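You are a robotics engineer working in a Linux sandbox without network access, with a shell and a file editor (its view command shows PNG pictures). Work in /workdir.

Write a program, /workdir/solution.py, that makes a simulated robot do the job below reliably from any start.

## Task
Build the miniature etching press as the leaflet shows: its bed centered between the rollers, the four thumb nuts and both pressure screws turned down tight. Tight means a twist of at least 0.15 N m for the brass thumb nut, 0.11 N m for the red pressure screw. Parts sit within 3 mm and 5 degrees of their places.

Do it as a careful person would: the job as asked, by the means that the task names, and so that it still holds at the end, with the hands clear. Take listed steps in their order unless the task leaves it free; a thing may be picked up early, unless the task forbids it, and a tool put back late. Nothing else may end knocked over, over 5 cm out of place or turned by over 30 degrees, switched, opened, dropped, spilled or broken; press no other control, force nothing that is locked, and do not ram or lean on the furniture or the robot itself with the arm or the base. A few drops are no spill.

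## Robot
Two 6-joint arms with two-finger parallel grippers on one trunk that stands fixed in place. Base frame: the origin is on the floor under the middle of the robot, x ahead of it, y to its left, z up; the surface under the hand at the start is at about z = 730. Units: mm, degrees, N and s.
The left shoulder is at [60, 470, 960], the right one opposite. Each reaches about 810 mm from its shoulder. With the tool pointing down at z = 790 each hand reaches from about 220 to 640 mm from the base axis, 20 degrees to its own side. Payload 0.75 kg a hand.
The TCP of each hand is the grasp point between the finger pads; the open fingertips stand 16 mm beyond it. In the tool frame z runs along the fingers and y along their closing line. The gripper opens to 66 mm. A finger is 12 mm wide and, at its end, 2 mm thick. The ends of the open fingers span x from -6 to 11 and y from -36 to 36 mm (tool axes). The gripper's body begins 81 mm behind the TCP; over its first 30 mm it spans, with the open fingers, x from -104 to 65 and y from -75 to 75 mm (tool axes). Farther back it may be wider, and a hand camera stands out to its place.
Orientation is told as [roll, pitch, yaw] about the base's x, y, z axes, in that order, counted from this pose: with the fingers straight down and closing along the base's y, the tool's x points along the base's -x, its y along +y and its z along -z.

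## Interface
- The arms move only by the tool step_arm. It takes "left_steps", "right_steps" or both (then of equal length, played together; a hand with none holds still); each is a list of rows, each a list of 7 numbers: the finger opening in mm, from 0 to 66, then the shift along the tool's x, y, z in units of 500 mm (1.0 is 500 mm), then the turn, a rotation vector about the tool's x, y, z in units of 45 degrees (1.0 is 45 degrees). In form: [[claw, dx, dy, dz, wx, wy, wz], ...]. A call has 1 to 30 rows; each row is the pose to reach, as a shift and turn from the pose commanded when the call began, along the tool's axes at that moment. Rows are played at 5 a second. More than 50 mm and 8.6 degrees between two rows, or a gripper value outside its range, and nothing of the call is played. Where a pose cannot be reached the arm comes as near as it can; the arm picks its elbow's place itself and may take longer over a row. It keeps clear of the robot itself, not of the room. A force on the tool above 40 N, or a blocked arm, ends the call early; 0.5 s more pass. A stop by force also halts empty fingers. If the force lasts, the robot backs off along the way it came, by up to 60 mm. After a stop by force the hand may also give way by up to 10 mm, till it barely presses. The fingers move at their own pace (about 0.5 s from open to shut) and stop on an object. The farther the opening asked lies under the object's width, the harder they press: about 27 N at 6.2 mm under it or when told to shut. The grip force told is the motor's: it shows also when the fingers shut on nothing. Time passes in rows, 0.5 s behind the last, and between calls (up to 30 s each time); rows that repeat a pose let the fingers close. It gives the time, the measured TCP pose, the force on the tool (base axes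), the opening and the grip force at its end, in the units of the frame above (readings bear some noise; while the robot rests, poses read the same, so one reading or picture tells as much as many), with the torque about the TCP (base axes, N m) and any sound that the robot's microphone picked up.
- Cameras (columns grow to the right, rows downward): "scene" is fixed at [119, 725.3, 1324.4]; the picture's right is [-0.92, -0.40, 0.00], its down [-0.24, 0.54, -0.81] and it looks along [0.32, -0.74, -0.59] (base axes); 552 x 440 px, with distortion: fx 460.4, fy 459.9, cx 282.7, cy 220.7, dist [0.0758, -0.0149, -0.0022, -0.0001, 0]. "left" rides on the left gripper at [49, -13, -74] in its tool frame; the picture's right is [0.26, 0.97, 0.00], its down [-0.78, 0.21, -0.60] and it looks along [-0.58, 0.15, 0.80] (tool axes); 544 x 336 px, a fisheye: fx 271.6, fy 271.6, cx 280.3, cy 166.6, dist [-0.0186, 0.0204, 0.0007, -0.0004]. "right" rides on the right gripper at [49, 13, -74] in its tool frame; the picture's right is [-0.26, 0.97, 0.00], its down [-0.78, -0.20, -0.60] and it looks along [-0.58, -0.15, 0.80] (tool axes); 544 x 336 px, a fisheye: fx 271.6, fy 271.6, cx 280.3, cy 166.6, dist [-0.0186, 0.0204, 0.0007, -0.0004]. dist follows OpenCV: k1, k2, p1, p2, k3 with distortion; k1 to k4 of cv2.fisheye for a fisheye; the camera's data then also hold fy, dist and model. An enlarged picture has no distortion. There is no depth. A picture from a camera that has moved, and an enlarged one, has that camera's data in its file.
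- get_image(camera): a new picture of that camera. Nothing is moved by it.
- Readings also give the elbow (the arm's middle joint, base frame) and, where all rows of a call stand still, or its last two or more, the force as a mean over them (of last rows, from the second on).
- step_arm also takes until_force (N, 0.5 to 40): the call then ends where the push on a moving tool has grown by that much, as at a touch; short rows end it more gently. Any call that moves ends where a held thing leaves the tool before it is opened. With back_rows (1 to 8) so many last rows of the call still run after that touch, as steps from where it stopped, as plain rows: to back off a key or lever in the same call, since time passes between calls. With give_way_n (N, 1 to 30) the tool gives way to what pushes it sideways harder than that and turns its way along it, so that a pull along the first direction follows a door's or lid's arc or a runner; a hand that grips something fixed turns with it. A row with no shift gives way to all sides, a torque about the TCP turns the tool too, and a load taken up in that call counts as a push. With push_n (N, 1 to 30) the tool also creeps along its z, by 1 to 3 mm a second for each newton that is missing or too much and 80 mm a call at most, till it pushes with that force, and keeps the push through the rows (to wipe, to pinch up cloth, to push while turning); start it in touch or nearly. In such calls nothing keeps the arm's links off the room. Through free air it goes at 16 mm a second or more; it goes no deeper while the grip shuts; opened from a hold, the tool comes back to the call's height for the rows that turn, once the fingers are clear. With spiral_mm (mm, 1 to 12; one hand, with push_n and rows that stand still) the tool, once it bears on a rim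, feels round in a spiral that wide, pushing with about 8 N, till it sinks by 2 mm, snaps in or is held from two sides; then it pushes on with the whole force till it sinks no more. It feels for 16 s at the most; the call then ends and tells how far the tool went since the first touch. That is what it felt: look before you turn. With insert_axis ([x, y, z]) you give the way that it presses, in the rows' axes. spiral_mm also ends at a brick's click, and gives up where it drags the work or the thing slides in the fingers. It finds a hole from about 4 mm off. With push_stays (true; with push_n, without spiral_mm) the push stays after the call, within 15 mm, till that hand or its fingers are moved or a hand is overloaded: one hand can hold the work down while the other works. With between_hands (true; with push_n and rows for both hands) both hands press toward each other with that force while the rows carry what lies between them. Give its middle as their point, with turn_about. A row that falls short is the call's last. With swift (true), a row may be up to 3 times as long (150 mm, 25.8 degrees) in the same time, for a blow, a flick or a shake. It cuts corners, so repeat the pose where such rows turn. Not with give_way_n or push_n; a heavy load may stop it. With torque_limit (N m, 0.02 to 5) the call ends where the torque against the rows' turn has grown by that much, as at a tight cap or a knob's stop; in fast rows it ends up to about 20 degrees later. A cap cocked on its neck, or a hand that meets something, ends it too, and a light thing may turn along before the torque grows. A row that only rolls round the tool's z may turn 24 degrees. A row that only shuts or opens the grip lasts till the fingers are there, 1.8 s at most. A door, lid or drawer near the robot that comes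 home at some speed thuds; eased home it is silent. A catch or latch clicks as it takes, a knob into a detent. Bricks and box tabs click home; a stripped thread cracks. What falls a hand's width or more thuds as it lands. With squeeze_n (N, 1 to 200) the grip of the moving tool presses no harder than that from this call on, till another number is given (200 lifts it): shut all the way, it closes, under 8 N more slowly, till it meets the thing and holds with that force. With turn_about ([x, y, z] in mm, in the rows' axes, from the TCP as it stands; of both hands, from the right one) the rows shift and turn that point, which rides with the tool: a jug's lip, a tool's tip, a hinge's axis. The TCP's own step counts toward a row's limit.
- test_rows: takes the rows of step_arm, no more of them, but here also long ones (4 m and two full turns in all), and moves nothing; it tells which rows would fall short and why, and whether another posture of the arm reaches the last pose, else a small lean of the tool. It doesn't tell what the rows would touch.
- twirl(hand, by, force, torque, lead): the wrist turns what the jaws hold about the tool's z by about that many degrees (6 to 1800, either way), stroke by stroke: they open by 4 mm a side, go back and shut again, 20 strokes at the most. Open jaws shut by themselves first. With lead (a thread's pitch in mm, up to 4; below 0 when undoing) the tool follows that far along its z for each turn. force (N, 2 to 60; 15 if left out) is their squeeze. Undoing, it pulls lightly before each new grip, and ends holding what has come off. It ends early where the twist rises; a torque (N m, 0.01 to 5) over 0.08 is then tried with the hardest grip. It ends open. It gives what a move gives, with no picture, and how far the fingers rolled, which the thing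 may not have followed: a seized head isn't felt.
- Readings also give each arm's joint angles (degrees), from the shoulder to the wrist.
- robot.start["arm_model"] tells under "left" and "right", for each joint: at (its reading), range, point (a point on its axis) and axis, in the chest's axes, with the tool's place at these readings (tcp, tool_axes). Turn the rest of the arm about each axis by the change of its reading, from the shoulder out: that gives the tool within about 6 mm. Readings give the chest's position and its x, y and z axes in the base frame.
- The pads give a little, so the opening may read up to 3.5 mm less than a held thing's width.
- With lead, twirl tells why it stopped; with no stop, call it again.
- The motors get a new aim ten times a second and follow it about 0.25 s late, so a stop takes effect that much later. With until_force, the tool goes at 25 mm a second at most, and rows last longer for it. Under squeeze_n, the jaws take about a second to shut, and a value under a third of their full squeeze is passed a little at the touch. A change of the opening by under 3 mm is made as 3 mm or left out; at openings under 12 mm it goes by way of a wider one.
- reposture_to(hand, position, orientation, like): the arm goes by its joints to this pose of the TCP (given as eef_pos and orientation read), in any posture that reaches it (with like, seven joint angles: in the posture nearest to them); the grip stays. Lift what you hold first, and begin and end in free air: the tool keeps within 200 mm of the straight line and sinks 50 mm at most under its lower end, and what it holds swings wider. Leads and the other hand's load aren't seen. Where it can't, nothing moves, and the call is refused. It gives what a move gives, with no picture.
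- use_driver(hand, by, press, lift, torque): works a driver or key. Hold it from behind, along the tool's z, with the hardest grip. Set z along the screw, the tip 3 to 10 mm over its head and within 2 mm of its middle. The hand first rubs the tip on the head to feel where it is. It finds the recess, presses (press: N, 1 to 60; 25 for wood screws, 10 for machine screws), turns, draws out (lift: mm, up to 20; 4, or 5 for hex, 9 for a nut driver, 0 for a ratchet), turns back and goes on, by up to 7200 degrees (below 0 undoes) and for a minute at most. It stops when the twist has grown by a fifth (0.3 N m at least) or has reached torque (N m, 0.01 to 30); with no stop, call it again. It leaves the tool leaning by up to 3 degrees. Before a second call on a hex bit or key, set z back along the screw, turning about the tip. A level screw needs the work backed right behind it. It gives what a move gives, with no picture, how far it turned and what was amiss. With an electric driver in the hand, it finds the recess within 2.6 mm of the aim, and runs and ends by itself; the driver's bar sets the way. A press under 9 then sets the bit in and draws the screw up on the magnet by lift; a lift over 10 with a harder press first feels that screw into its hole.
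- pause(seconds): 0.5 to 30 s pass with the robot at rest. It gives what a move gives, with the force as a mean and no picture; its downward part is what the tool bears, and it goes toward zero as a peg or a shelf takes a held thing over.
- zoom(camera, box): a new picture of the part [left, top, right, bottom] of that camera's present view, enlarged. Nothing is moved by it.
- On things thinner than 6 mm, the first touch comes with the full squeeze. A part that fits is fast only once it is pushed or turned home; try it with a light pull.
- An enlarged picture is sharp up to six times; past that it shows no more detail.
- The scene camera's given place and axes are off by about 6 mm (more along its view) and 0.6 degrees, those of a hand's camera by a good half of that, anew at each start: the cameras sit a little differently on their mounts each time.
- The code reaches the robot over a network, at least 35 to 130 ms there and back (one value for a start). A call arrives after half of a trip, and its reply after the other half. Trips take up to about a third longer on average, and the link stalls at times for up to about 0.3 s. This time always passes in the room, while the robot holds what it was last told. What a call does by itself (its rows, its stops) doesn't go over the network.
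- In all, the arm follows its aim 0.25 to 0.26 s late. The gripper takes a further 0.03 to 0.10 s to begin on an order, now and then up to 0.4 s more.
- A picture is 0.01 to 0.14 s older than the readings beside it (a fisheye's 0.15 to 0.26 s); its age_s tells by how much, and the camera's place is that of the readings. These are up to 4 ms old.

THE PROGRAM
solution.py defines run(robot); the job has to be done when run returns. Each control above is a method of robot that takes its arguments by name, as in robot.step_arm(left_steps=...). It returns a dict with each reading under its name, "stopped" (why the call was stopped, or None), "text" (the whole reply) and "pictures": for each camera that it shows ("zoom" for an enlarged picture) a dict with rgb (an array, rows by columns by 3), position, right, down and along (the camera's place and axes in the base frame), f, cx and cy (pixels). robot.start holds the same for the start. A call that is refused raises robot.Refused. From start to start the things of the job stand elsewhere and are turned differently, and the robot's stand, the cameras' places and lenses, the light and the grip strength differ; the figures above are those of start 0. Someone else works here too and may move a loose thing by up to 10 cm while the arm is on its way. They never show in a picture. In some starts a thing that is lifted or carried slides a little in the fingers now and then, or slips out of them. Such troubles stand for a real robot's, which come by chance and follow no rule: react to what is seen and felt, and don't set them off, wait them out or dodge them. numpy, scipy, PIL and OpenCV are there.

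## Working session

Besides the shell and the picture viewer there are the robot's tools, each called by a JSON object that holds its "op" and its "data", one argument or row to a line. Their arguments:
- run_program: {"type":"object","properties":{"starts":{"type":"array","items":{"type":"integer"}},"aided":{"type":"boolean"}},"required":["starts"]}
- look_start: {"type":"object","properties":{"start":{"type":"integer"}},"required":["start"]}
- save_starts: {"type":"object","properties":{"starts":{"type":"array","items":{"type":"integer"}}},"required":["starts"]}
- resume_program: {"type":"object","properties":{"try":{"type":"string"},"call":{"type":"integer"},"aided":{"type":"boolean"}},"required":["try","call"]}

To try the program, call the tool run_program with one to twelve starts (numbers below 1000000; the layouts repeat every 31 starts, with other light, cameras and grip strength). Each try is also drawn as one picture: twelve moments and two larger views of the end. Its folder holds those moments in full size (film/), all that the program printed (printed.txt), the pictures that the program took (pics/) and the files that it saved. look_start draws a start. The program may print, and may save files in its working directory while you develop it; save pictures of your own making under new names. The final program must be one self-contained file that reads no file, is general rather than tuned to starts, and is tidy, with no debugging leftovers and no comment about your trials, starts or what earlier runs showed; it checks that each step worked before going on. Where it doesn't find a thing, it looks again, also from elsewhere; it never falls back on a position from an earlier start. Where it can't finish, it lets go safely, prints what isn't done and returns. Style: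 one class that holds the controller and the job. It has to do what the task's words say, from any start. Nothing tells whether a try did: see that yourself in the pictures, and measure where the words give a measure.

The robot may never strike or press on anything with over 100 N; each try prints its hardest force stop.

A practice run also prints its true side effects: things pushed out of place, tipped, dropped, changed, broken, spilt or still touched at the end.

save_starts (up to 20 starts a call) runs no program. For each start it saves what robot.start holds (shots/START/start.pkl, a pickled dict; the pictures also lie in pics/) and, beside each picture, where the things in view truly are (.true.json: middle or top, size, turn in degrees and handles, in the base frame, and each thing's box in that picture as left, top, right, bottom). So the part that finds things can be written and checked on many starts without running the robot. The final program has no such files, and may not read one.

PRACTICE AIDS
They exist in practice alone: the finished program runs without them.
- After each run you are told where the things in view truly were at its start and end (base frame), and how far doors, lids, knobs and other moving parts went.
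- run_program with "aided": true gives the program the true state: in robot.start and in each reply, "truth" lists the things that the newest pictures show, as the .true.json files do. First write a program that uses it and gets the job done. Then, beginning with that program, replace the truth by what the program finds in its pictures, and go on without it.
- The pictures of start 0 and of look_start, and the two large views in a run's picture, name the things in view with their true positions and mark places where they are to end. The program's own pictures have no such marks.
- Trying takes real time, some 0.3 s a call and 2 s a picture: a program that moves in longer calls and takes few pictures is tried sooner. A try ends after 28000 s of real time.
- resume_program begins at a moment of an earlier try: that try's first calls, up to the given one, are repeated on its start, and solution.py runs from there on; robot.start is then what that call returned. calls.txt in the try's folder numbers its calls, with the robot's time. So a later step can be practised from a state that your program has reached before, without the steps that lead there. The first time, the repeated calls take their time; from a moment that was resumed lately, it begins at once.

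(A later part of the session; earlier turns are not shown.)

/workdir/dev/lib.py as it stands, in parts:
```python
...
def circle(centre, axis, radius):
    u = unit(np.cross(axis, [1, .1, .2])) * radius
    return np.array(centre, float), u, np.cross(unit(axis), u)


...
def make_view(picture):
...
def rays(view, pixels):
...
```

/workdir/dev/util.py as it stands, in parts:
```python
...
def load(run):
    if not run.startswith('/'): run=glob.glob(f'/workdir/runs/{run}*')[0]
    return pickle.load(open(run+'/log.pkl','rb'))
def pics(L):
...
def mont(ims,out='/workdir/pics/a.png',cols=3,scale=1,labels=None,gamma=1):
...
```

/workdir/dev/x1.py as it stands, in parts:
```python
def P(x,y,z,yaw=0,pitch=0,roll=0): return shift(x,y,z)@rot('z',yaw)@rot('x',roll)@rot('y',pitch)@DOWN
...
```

{"op": "run_program", "data": {
  "starts": [0,4,9]
}}

```text
start 0: the program ran to its end; ended at 36 s after 40 calls; force stops 0; side effects: none; picture: runs/008_start0/film.png
truly, at the start (base frame, mm): handwheel roller middle [567.0, -182.0, 755.0], turned -78.0 degrees; miniature press bed middle [525.0, 153.0, 734.0], turned -96.0 degrees; plain steel roller middle [631.0, -158.0, 755.0], turned -78.0 degrees; brass lower bearing middle [387.0, -50.0, 739.0], turned -52.0 degrees; black upper bearing middle [461.0, 235.0, 741.0], turned 49.0 degrees; press bridge middle [509.0, 373.0, 736.0], turned 41.0 degrees; brass lower bearing middle [623.0, 229.0, 739.0], turned 142.0 degrees; black upper bearing middle [547.0, 237.0, 741.0], turned -111.0 degrees; press bridge middle [367.0, 377.0, 736.0], turned -75.0 degrees; brass thumb nut middle [458.0, -87.0, 737.0], turned -87.0 degrees; brass thumb nut middle [347.0, -114.0, 737.0], turned -63.0 degrees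; red pressure screw middle [482.0, -220.0, 758.0], turned -107.0 degrees; brass thumb nut middle [387.0, -219.0, 737.0], turned -67.0 degrees; brass thumb nut middle [333.0, -214.0, 737.0], turned -107.0 degrees; red pressure screw middle [467.0, -270.0, 758.0], turned -107.0 degrees; screw block middle [475.0, -245.0, 741.0], turned -107.0 degrees
truly, at the end (base frame, mm): handwheel roller middle [567.0, -182.0, 755.0], turned -78.0 degrees; miniature press bed middle [525.0, 153.0, 734.0], turned -96.0 degrees; plain steel roller middle [631.0, -158.0, 755.0], turned -78.0 degrees; brass lower bearing middle [387.0, -50.0, 739.0], turned -52.0 degrees; black upper bearing middle [461.0, 235.0, 741.0], turned 49.0 degrees; press bridge middle [509.0, 373.0, 736.0], turned 41.0 degrees; brass lower bearing middle [623.0, 229.0, 739.0], turned 142.0 degrees; black upper bearing middle [547.0, 237.0, 741.0], turned -111.0 degrees; press bridge middle [367.0, 377.0, 736.0], turned -75.0 degrees; brass thumb nut middle [458.0, -87.0, 737.0], turned -87.0 degrees; brass thumb nut middle [347.0, -114.0, 737.0], turned -63.0 degrees; red pressure screw middle [482.0, -220.0, 758.0], turned -107.0 degrees; brass thumb nut middle [387.0, -219.0, 737.0], turned -67.0 degrees; brass thumb nut middle [333.0, -214.0, 737.0], turned -107.0 degrees; red pressure screw middle [467.0, -270.0, 758.0], turned -107.0 degrees; screw block middle [475.0, -245.0, 741.0], turned -107.0 degrees
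1 rep t 1.7 tool [334.6 398.5 996.8] dq [ 0.25  1.3  -0.09 -0.21  0.03  0.49] F [7.3, -2.5, 2.1] w 66.0 0.1
t: 1.7
left_eef_pos: [334.6, 398.5, 996.8]
left_orientation: [0.3, 17.6, 0.3]
left_ft_force: [7.3, -2.5, 2.1]
left_moment: [0.1, 0.05, 0.04]
left_gripper_width: 66.0
left_gripper_force: 0.1
left_joint
2 rep t 3.3 tool [ 334.7 -397.9  996.3] dq [ 0.38  1.3  -0.01 -0.23 -0.15  0.51] F [6.9, 2.5, 0.2] w 66.0 0.0

left eye 0.93 [ 4.44 -4.93 -0.22  0.03 -0.01  0.02]
right eye 0.97 [-1.05 -0.19 -3.19 -0.1  -0.11  0.12]

start 4: the program ran to its end; ended at 37 s after 40 calls; force stops 0; side effects: none; picture: runs/008_start4/film.png
truly, at the start (base frame, mm): handwheel roller middle [406.0, -129.0, 755.0], turned -123.0 degrees; miniature press bed middle [385.0, 214.0, 734.0], turned -59.0 degrees; plain steel roller middle [469.0, -157.0, 755.0], turned -123.0 degrees; brass lower bearing middle [368.0, 325.0, 739.0], turned -176.0 degrees; black upper bearing middle [525.0, 357.0, 741.0], turned 113.0 degrees; press bridge middle [229.0, 309.0, 736.0], turned 101.0 degrees; brass lower bearing middle [563.0, 248.0, 739.0], turned 159.0 degrees; black upper bearing middle [268.0, 374.0, 741.0], turned 120.0 degrees; press bridge middle [562.0, 87.0, 736.0], turned -3.0 degrees; brass thumb nut middle [227.0, -67.0, 737.0], turned -114.0 degrees; brass thumb nut middle [312.0, -106.0, 737.0], turned 97.0 degrees; red pressure screw middle [458.0, -303.0, 758.0], turned -118.0 degrees; brass thumb nut middle [258.0, -143.0, 737.0], turned -107.0 degrees; brass thumb nut middle [209.0, -239.0, 737.0], turned -91.0 degrees; red pressure screw middle [433.0, -349.0, 758.0], turned -118.0 degrees; roller rest middle [441.0, -137.0, 743.0], turned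 -123.0 degrees
truly, at the end (base frame, mm): handwheel roller middle [406.0, -129.0, 755.0], turned -123.0 degrees; miniature press bed middle [385.0, 214.0, 734.0], turned -59.0 degrees; plain steel roller middle [469.0, -157.0, 755.0], turned -123.0 degrees; brass lower bearing middle [368.0, 325.0, 739.0], turned -176.0 degrees; black upper bearing middle [525.0, 357.0, 741.0], turned 113.0 degrees; press bridge middle [229.0, 309.0, 736.0], turned 101.0 degrees; brass lower bearing middle [563.0, 248.0, 739.0], turned 159.0 degrees; black upper bearing middle [268.0, 374.0, 741.0], turned 120.0 degrees; press bridge middle [562.0, 87.0, 736.0], turned -3.0 degrees; brass thumb nut middle [227.0, -67.0, 737.0], turned -114.0 degrees; brass thumb nut middle [312.0, -106.0, 737.0], turned 97.0 degrees; red pressure screw middle [458.0, -303.0, 758.0], turned -118.0 degrees; brass thumb nut middle [258.0, -143.0, 737.0], turned -107.0 degrees; brass thumb nut middle [209.0, -239.0, 737.0], turned -91.0 degrees; red pressure screw middle [433.0, -349.0, 758.0], turned -118.0 degrees; screw block middle [445.0, -326.0, 741.0], turned -118.0 degrees
1 rep t 1.1 tool [335.6 398.2 996.3] dq [ 0.35  1.13  0.09 -0.34 -0.57  0.49] F [6.9, -2.1, 0.5] w 66.0 0.1
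t: 1.1
left_eef_pos: [335.6, 398.2, 996.3]
left_orientation: [0.3, 17.0, 0.2]
left_ft_force: [6.9, -2.1, 0.5]
left_moment: [0.05, -0.11, 0.08]
left_gripper_width: 66.0
left_gripper_force: 0.1
left_joi
2 rep t 2.7 tool [ 334.3 -397.9  996.6] dq [ 0.4   1.15  0.08 -0.24 -0.19  0.53] F [6.6, 1.7, 0.7] w 66.0 0.1

left eye 0.94 [ 0.6  -0.77  3.36  0.09 -0.09 -0.08]
right eye 0.94 [-0.79 -2.1  -4.76  0.35 -0.09 -0.09]

start 9: the program ran to its end; ended at 37 s after 40 calls; force stops 0; side effects: none; picture: runs/008_start9/film.png
truly, at the start (base frame, mm): handwheel roller middle [575.0, -199.0, 755.0], turned -95.0 degrees; miniature press bed middle [503.0, 173.0, 734.0], turned -84.0 degrees; plain steel roller middle [644.0, -195.0, 755.0], turned -95.0 degrees; brass lower bearing middle [482.0, -65.0, 739.0], turned -39.0 degrees; black upper bearing middle [355.0, 284.0, 741.0], turned 112.0 degrees; press bridge middle [354.0, 102.0, 736.0], turned -171.0 degrees; brass lower bearing middle [510.0, 390.0, 739.0], turned -86.0 degrees; black upper bearing middle [675.0, 348.0, 741.0], turned 135.0 degrees; press bridge middle [564.0, 312.0, 736.0], turned -85.0 degrees; brass thumb nut middle [320.0, -57.0, 737.0], turned -110.0 degrees; brass thumb nut middle [444.0, -134.0, 737.0], turned -75.0 degrees; red pressure screw middle [508.0, -169.0, 739.0], turned 11.0 degrees; brass thumb nut middle [397.0, -149.0, 737.0], turned -108.0 degrees; brass thumb nut middle [386.0, -283.0, 737.0], turned -63.0 degrees; red pressure screw middle [497.0, -254.0, 758.0], turned -101.0 degrees; miniature press frame middle [515.0, 30.0, 782.0], turned -90.0 degrees
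truly, at the end (base frame, mm): handwheel roller middle [575.0, -199.0, 755.0], turned -95.0 degrees; miniature press bed middle [503.0, 173.0, 734.0], turned -84.0 degrees; plain steel roller middle [644.0, -195.0, 755.0], turned -95.0 degrees; brass lower bearing middle [482.0, -65.0, 739.0], turned -39.0 degrees; black upper bearing middle [355.0, 284.0, 741.0], turned 112.0 degrees; press bridge middle [354.0, 102.0, 736.0], turned -171.0 degrees; brass lower bearing middle [510.0, 390.0, 739.0], turned -86.0 degrees; black upper bearing middle [675.0, 348.0, 741.0], turned 135.0 degrees; press bridge middle [564.0, 312.0, 736.0], turned -85.0 degrees; brass thumb nut middle [320.0, -57.0, 737.0], turned -110.0 degrees; brass thumb nut middle [444.0, -134.0, 737.0], turned -75.0 degrees; red pressure screw middle [508.0, -169.0, 739.0], turned 11.0 degrees; brass thumb nut middle [397.0, -149.0, 737.0], turned -108.0 degrees; brass thumb nut middle [386.0, -283.0, 737.0], turned -63.0 degrees; red pressure screw middle [497.0, -254.0, 758.0], turned -101.0 degrees; screw block middle [502.0, -229.0, 741.0], turned -101.0 degrees
1 rep t 1.6 tool [335.2 398.3 996.9] dq [ 0.36  1.3  -0.15 -0.35 -0.09  0.5 ] F [7.1, -1.8, -0.5] w 66.0 0.0
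t: 1.6
left_eef_pos: [335.2, 398.3, 996.9]
left_orientation: [0.4, 17.4, 0.2]
left_ft_force: [7.1, -1.8, -0.5]
left_moment: [0.1, -0.08, 0.08]
left_gripper_width: 66.0
left_gripper_force: 0.0
left_joi
2 rep t 3.1 tool [ 334.8 -397.9  996.8] dq [ 0.53  1.27 -0.09 -0.46 -0.09  0.46] F [7.2, 2.2, 1.2] w 66.0 0.1

left eye 0.92 [ 6.42 -1.15 -5.39 -0.25 -0.1  -0.2 ]
right eye 0.93 [ 0.39 -1.96  0.48  0.1   0.04 -0.34]
```

```bash
cd /workdir; ls runs; cat runs/008*/calls.txt | head -20
```

```text
002_start0
003_start9
004_start0
005_start0
006_start0
007_start0
008_start0
008_start4
008_start9
1 1.7 s reposture_to
2 3.3 s reposture_to
3 4.2 s step_arm
4 4.3 s zoom
5 5.6 s step_arm
6 5.7 s get_image
7 6.8 s step_arm
8 6.9 s get_image
9 8.9 s step_arm
10 8.9 s get_image
11 10.1 s step_arm
12 10.2 s get_image
13 12.2 s step_arm
14 12.2 s get_image
15 13.4 s step_arm
16 13.4 s get_image
17 15.2 s step_arm
18 15.3 s get_image
19 16.4 s step_arm
20 16.5 s get_image
```

```bash
cd /workdir; python3 -c "
import sys; sys.path.insert(0,'dev')
from util import *
L=load('008_start4');P=pics(L)
ks=[k for k,p in P.items() if p['rgb'].shape[0]==336 and not isinstance(k,str)]
mont([P[k]['rgb'] for k in ks],cols=4,scale=.75,labels=ks,gamma=1)
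"
```

```text
(no output)
```

View /workdir/pics/a.png

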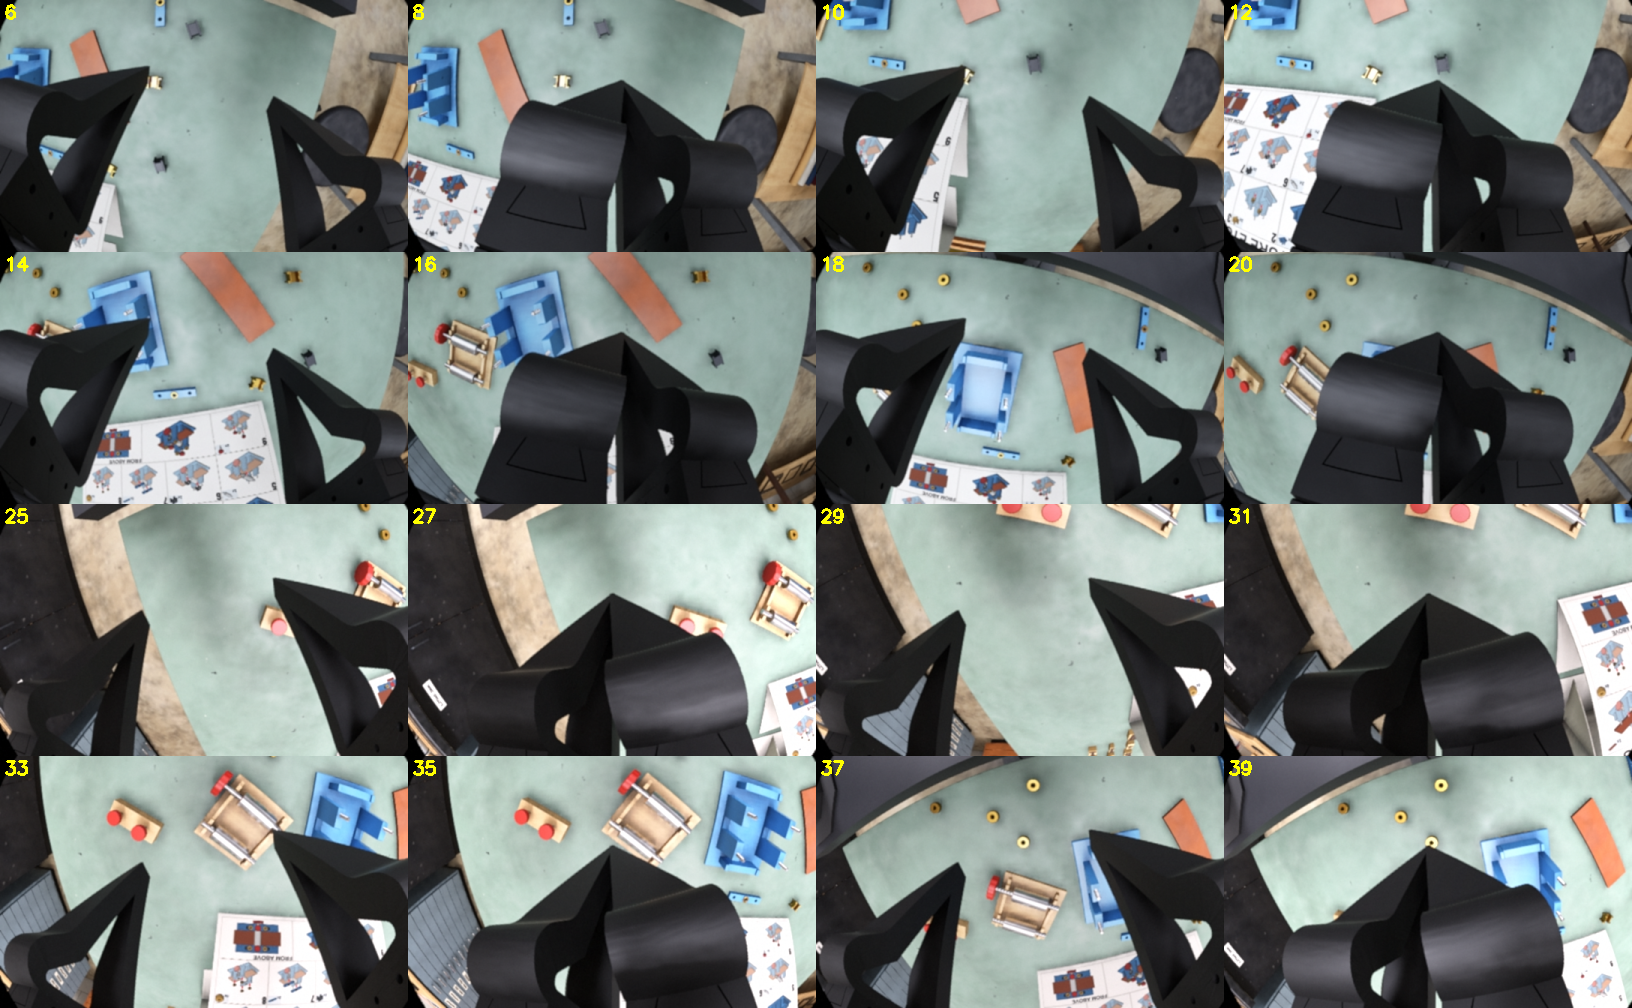

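```bash
cd /workdir/dev; cat > c1.py <<'E'
from lib import *
import pickle,json,collections
np.set_printoptions(precision=2,suppress=True,linewidth=200)
S=collections.defaultdict(list);tabs=[]
img=np.full((900,1200,3),255,np.uint8)
col={'handwheel roller':(128,128,128),'plain steel roller':(128,128,128),'miniature press bed':(0,128,255),'brass lower bearing':(0,200,200),'brass thumb nut':(0,160,160),'black upper bearing':(0,0,0),'press bridge':(255,128,0),'miniature press frame':(255,0,0),'red pressure screw':(0,0,255),'screw block':(150,100,200),'roller rest':(150,100,200)}
for s in range(20):
    d=pickle.load(open(f'../shots/{s}/start.pkl','rb'))
    for h in ('left','right'):
        v=make_view(d['pictures'][h]);t=v.tone
        yy,xx=np.mgrid[:336,:544];r=rays(v,np.c_[xx.ravel(),yy.ravel()])@v.told[:3,:3].T
        P=(v.told[:3,3]+r*((730-v.told[2,3])/np.minimum(r[:,2],-.05))[:,None]).reshape(336,544,3)
        m=(P[...,0]>300)&(P[...,0]<600)&(np.abs(P[...,1])<400)&(t[...,0]>4.3)
        tab=np.median(t[m],0);tabs.append(tab)
        for th in json.load(open(f'../shots/{s}/pics/000_{h}.true.json'))['things']:
            if th['name'] not in col: continue
            l,u,rr,b=th['box'];w,hh=(rr-l)*.25,(b-u)*.25
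            p=t[max(0,int(u+hh)):int(b-hh)+1,max(0,int(l+w)):int(rr-w)+1].reshape(-1,3)-tab
            if len(p)==0: continue
            S[th['name']].append(np.median(p,0))
            for q in p[np.random.permutation(len(p))[:40]]:
                cv2.circle(img,(int(300+q[1]*300),int(450-q[2]*300)),1,col[th['name']],-1)
                cv2.circle(img,(int(950+q[1]*150),int(300-q[0]*250)),1,col[th['name']],-1)
        p=t[m]-tab
        for q in p[np.random.permutation(len(p))[:100]]:
            cv2.circle(img,(int(300+q[1]*300),int(450-q[2]*300)),1,(0,255,0),-1);cv2.circle(img,(int(950+q[1]*150),int(300-q[0]*250)),1,(0,255,0),-1)
for k in range(-2,4): cv2.line(img,(300+k*150,0),(300+k*150,900),(220,220,220));cv2.line(img,(0,450-k*150),(800,450-k*150),(220,220,220))
print(np.percentile(tabs,[0,25,50,75,100],axis=0).T)
for k,v in S.items(): print(k,len(v),np.percentile(v,[10,50,90],axis=0).T.tolist().__repr__()[:0],np.percentile(v,[10,50,90],axis=0).T.round(2).tolist())
cv2.imwrite('../pics/a.png',img)
E
python3 c1.py
```

```text
Traceback (most recent call last):
  File "/workdir/dev/c1.py", line 17, in <module>
    l,u,rr,b=th['box'];w,hh=(rr-l)*.25,(b-u)*.25
             ~~^^^^^^^
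KeyError: 'box'
```

View /workdir/pics/a.png

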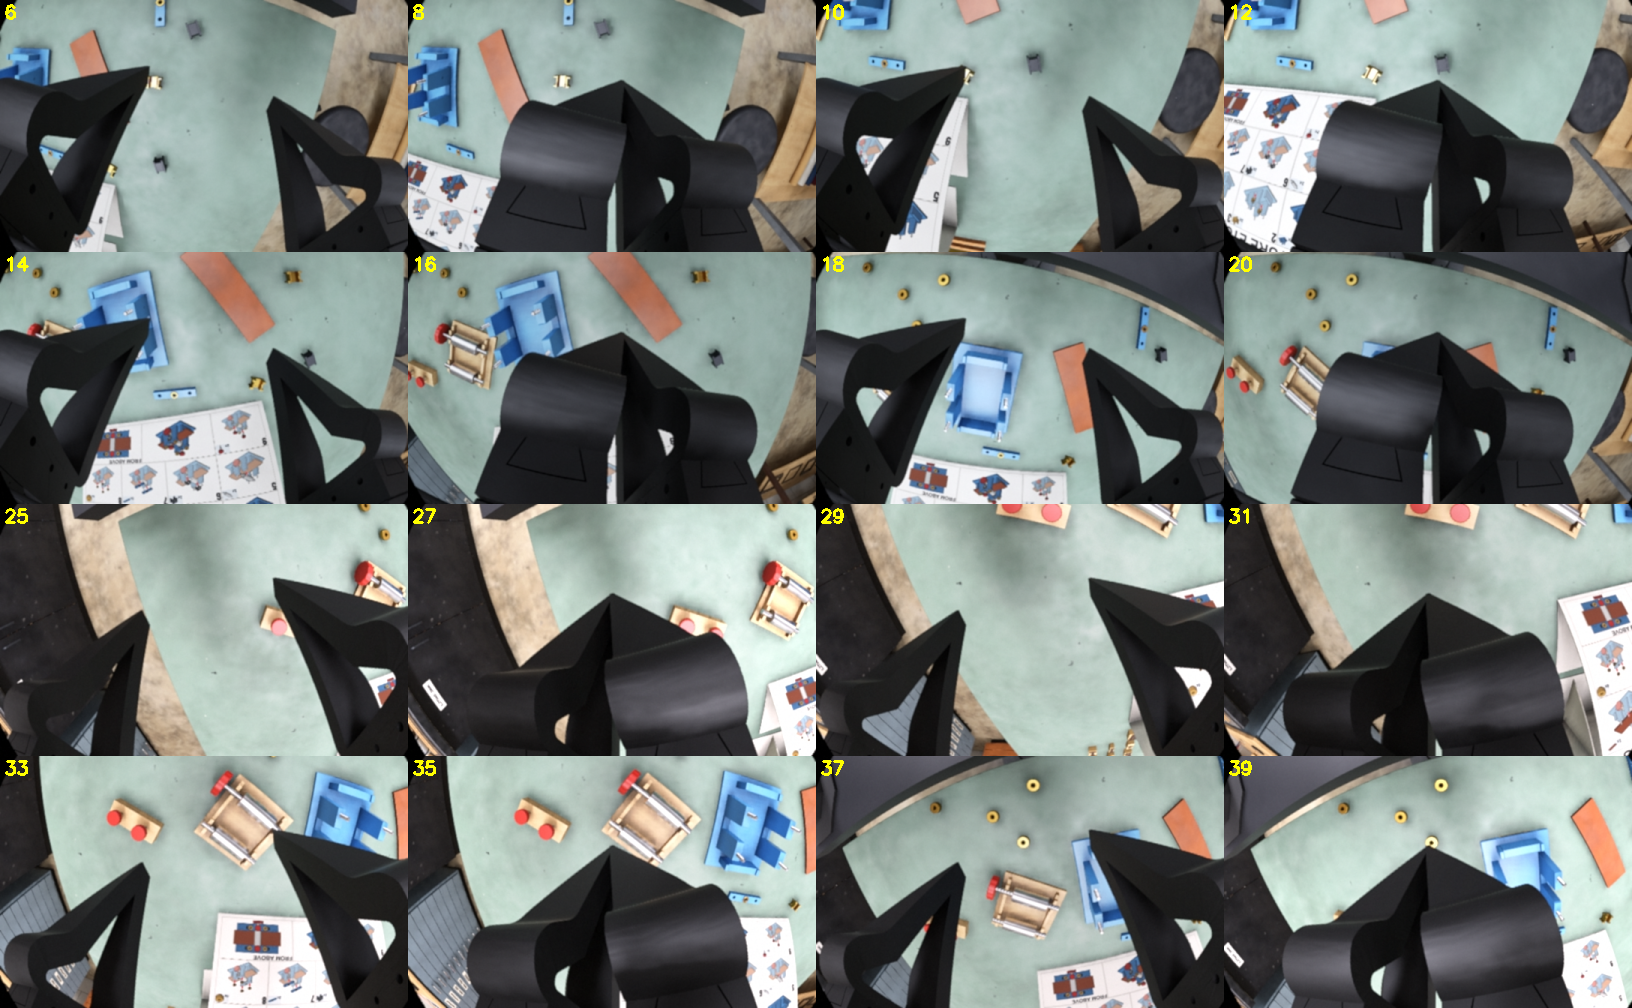

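```bash
cd /workdir/dev; sed -i "s/if th\['name'\] not in col: continue/if th['name'] not in col or 'box' not in th: continue/" c1.py; python3 c1.py
```

```text
[[ 4.97  5.09  5.15  5.19  5.39]
 [-0.17 -0.12 -0.09 -0.06 -0.03]
 [-0.12 -0.09 -0.07 -0.05 -0.02]]
handwheel roller 34  [[-0.44, -0.01, 0.19], [0.14, 0.22, 0.33], [-0.11, -0.06, 0.03]]
miniature press bed 40  [[-0.23, -0.11, 0.04], [0.14, 0.53, 0.63], [-0.19, -0.12, 0.03]]
plain steel roller 27  [[-0.14, 0.11, 0.38], [0.09, 0.13, 0.25], [-0.02, 0.04, 0.07]]
brass lower bearing 54  [[-0.79, -0.47, 0.01], [0.1, 0.3, 0.43], [-0.59, -0.45, 0.03]]
black upper bearing 61  [[-1.03, -0.7, -0.18], [0.01, 0.09, 0.13], [0.01, 0.08, 0.11]]
press bridge 54  [[-0.19, -0.05, 0.07], [-0.27, -0.1, -0.01], [0.01, 0.13, 0.22]]
brass thumb nut 153  [[-0.73, -0.26, 0.17], [0.06, 0.25, 0.38], [-0.53, -0.41, 0.01]]
red pressure screw 64  [[-0.53, -0.4, -0.02], [0.0, 1.16, 1.34], [-0.14, -0.04, 0.0]]
screw block 9  [[-0.34, -0.14, 0.02], [0.27, 0.33, 0.37], [-0.21, -0.17, -0.15]]
miniature press frame 22  [[-1.4, -0.97, -0.0], [-0.34, 0.02, 0.14], [0.02, 0.13, 0.31]]
roller rest 8  [[-0.22, -0.01, 0.08], [0.2, 0.26, 0.31], [-0.19, -0.12, -0.05]]
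```

View /workdir/pics/a.png

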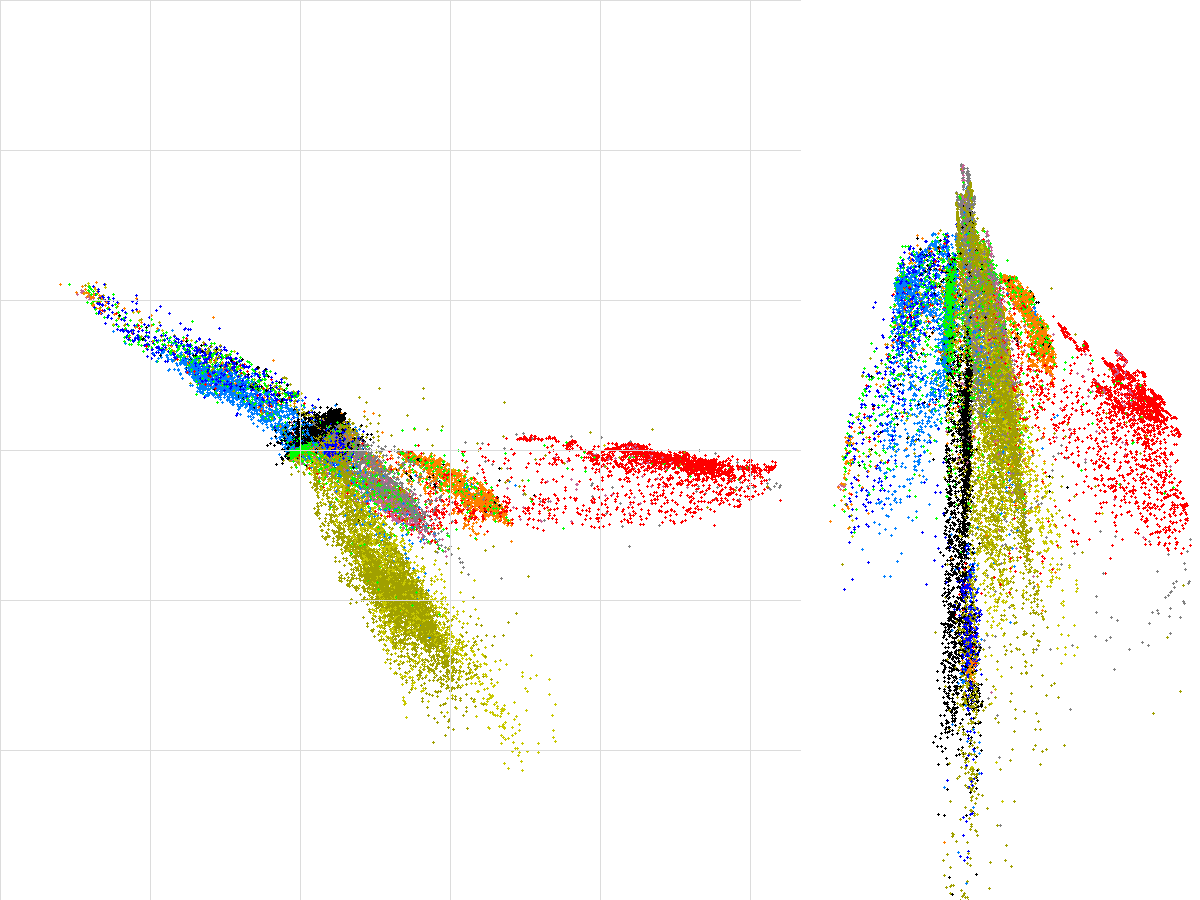

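```bash
cd /workdir; python3 -c "
import sys; sys.path.insert(0,'dev')
from util import *
L=load('005');P=pics(L)
ks=[113,116,120,123,126,129,133,136]
mont([P[k]['rgb'] for k in ks],cols=4,scale=.75,labels=ks,gamma=1)
"
```

```text
(no output)
```

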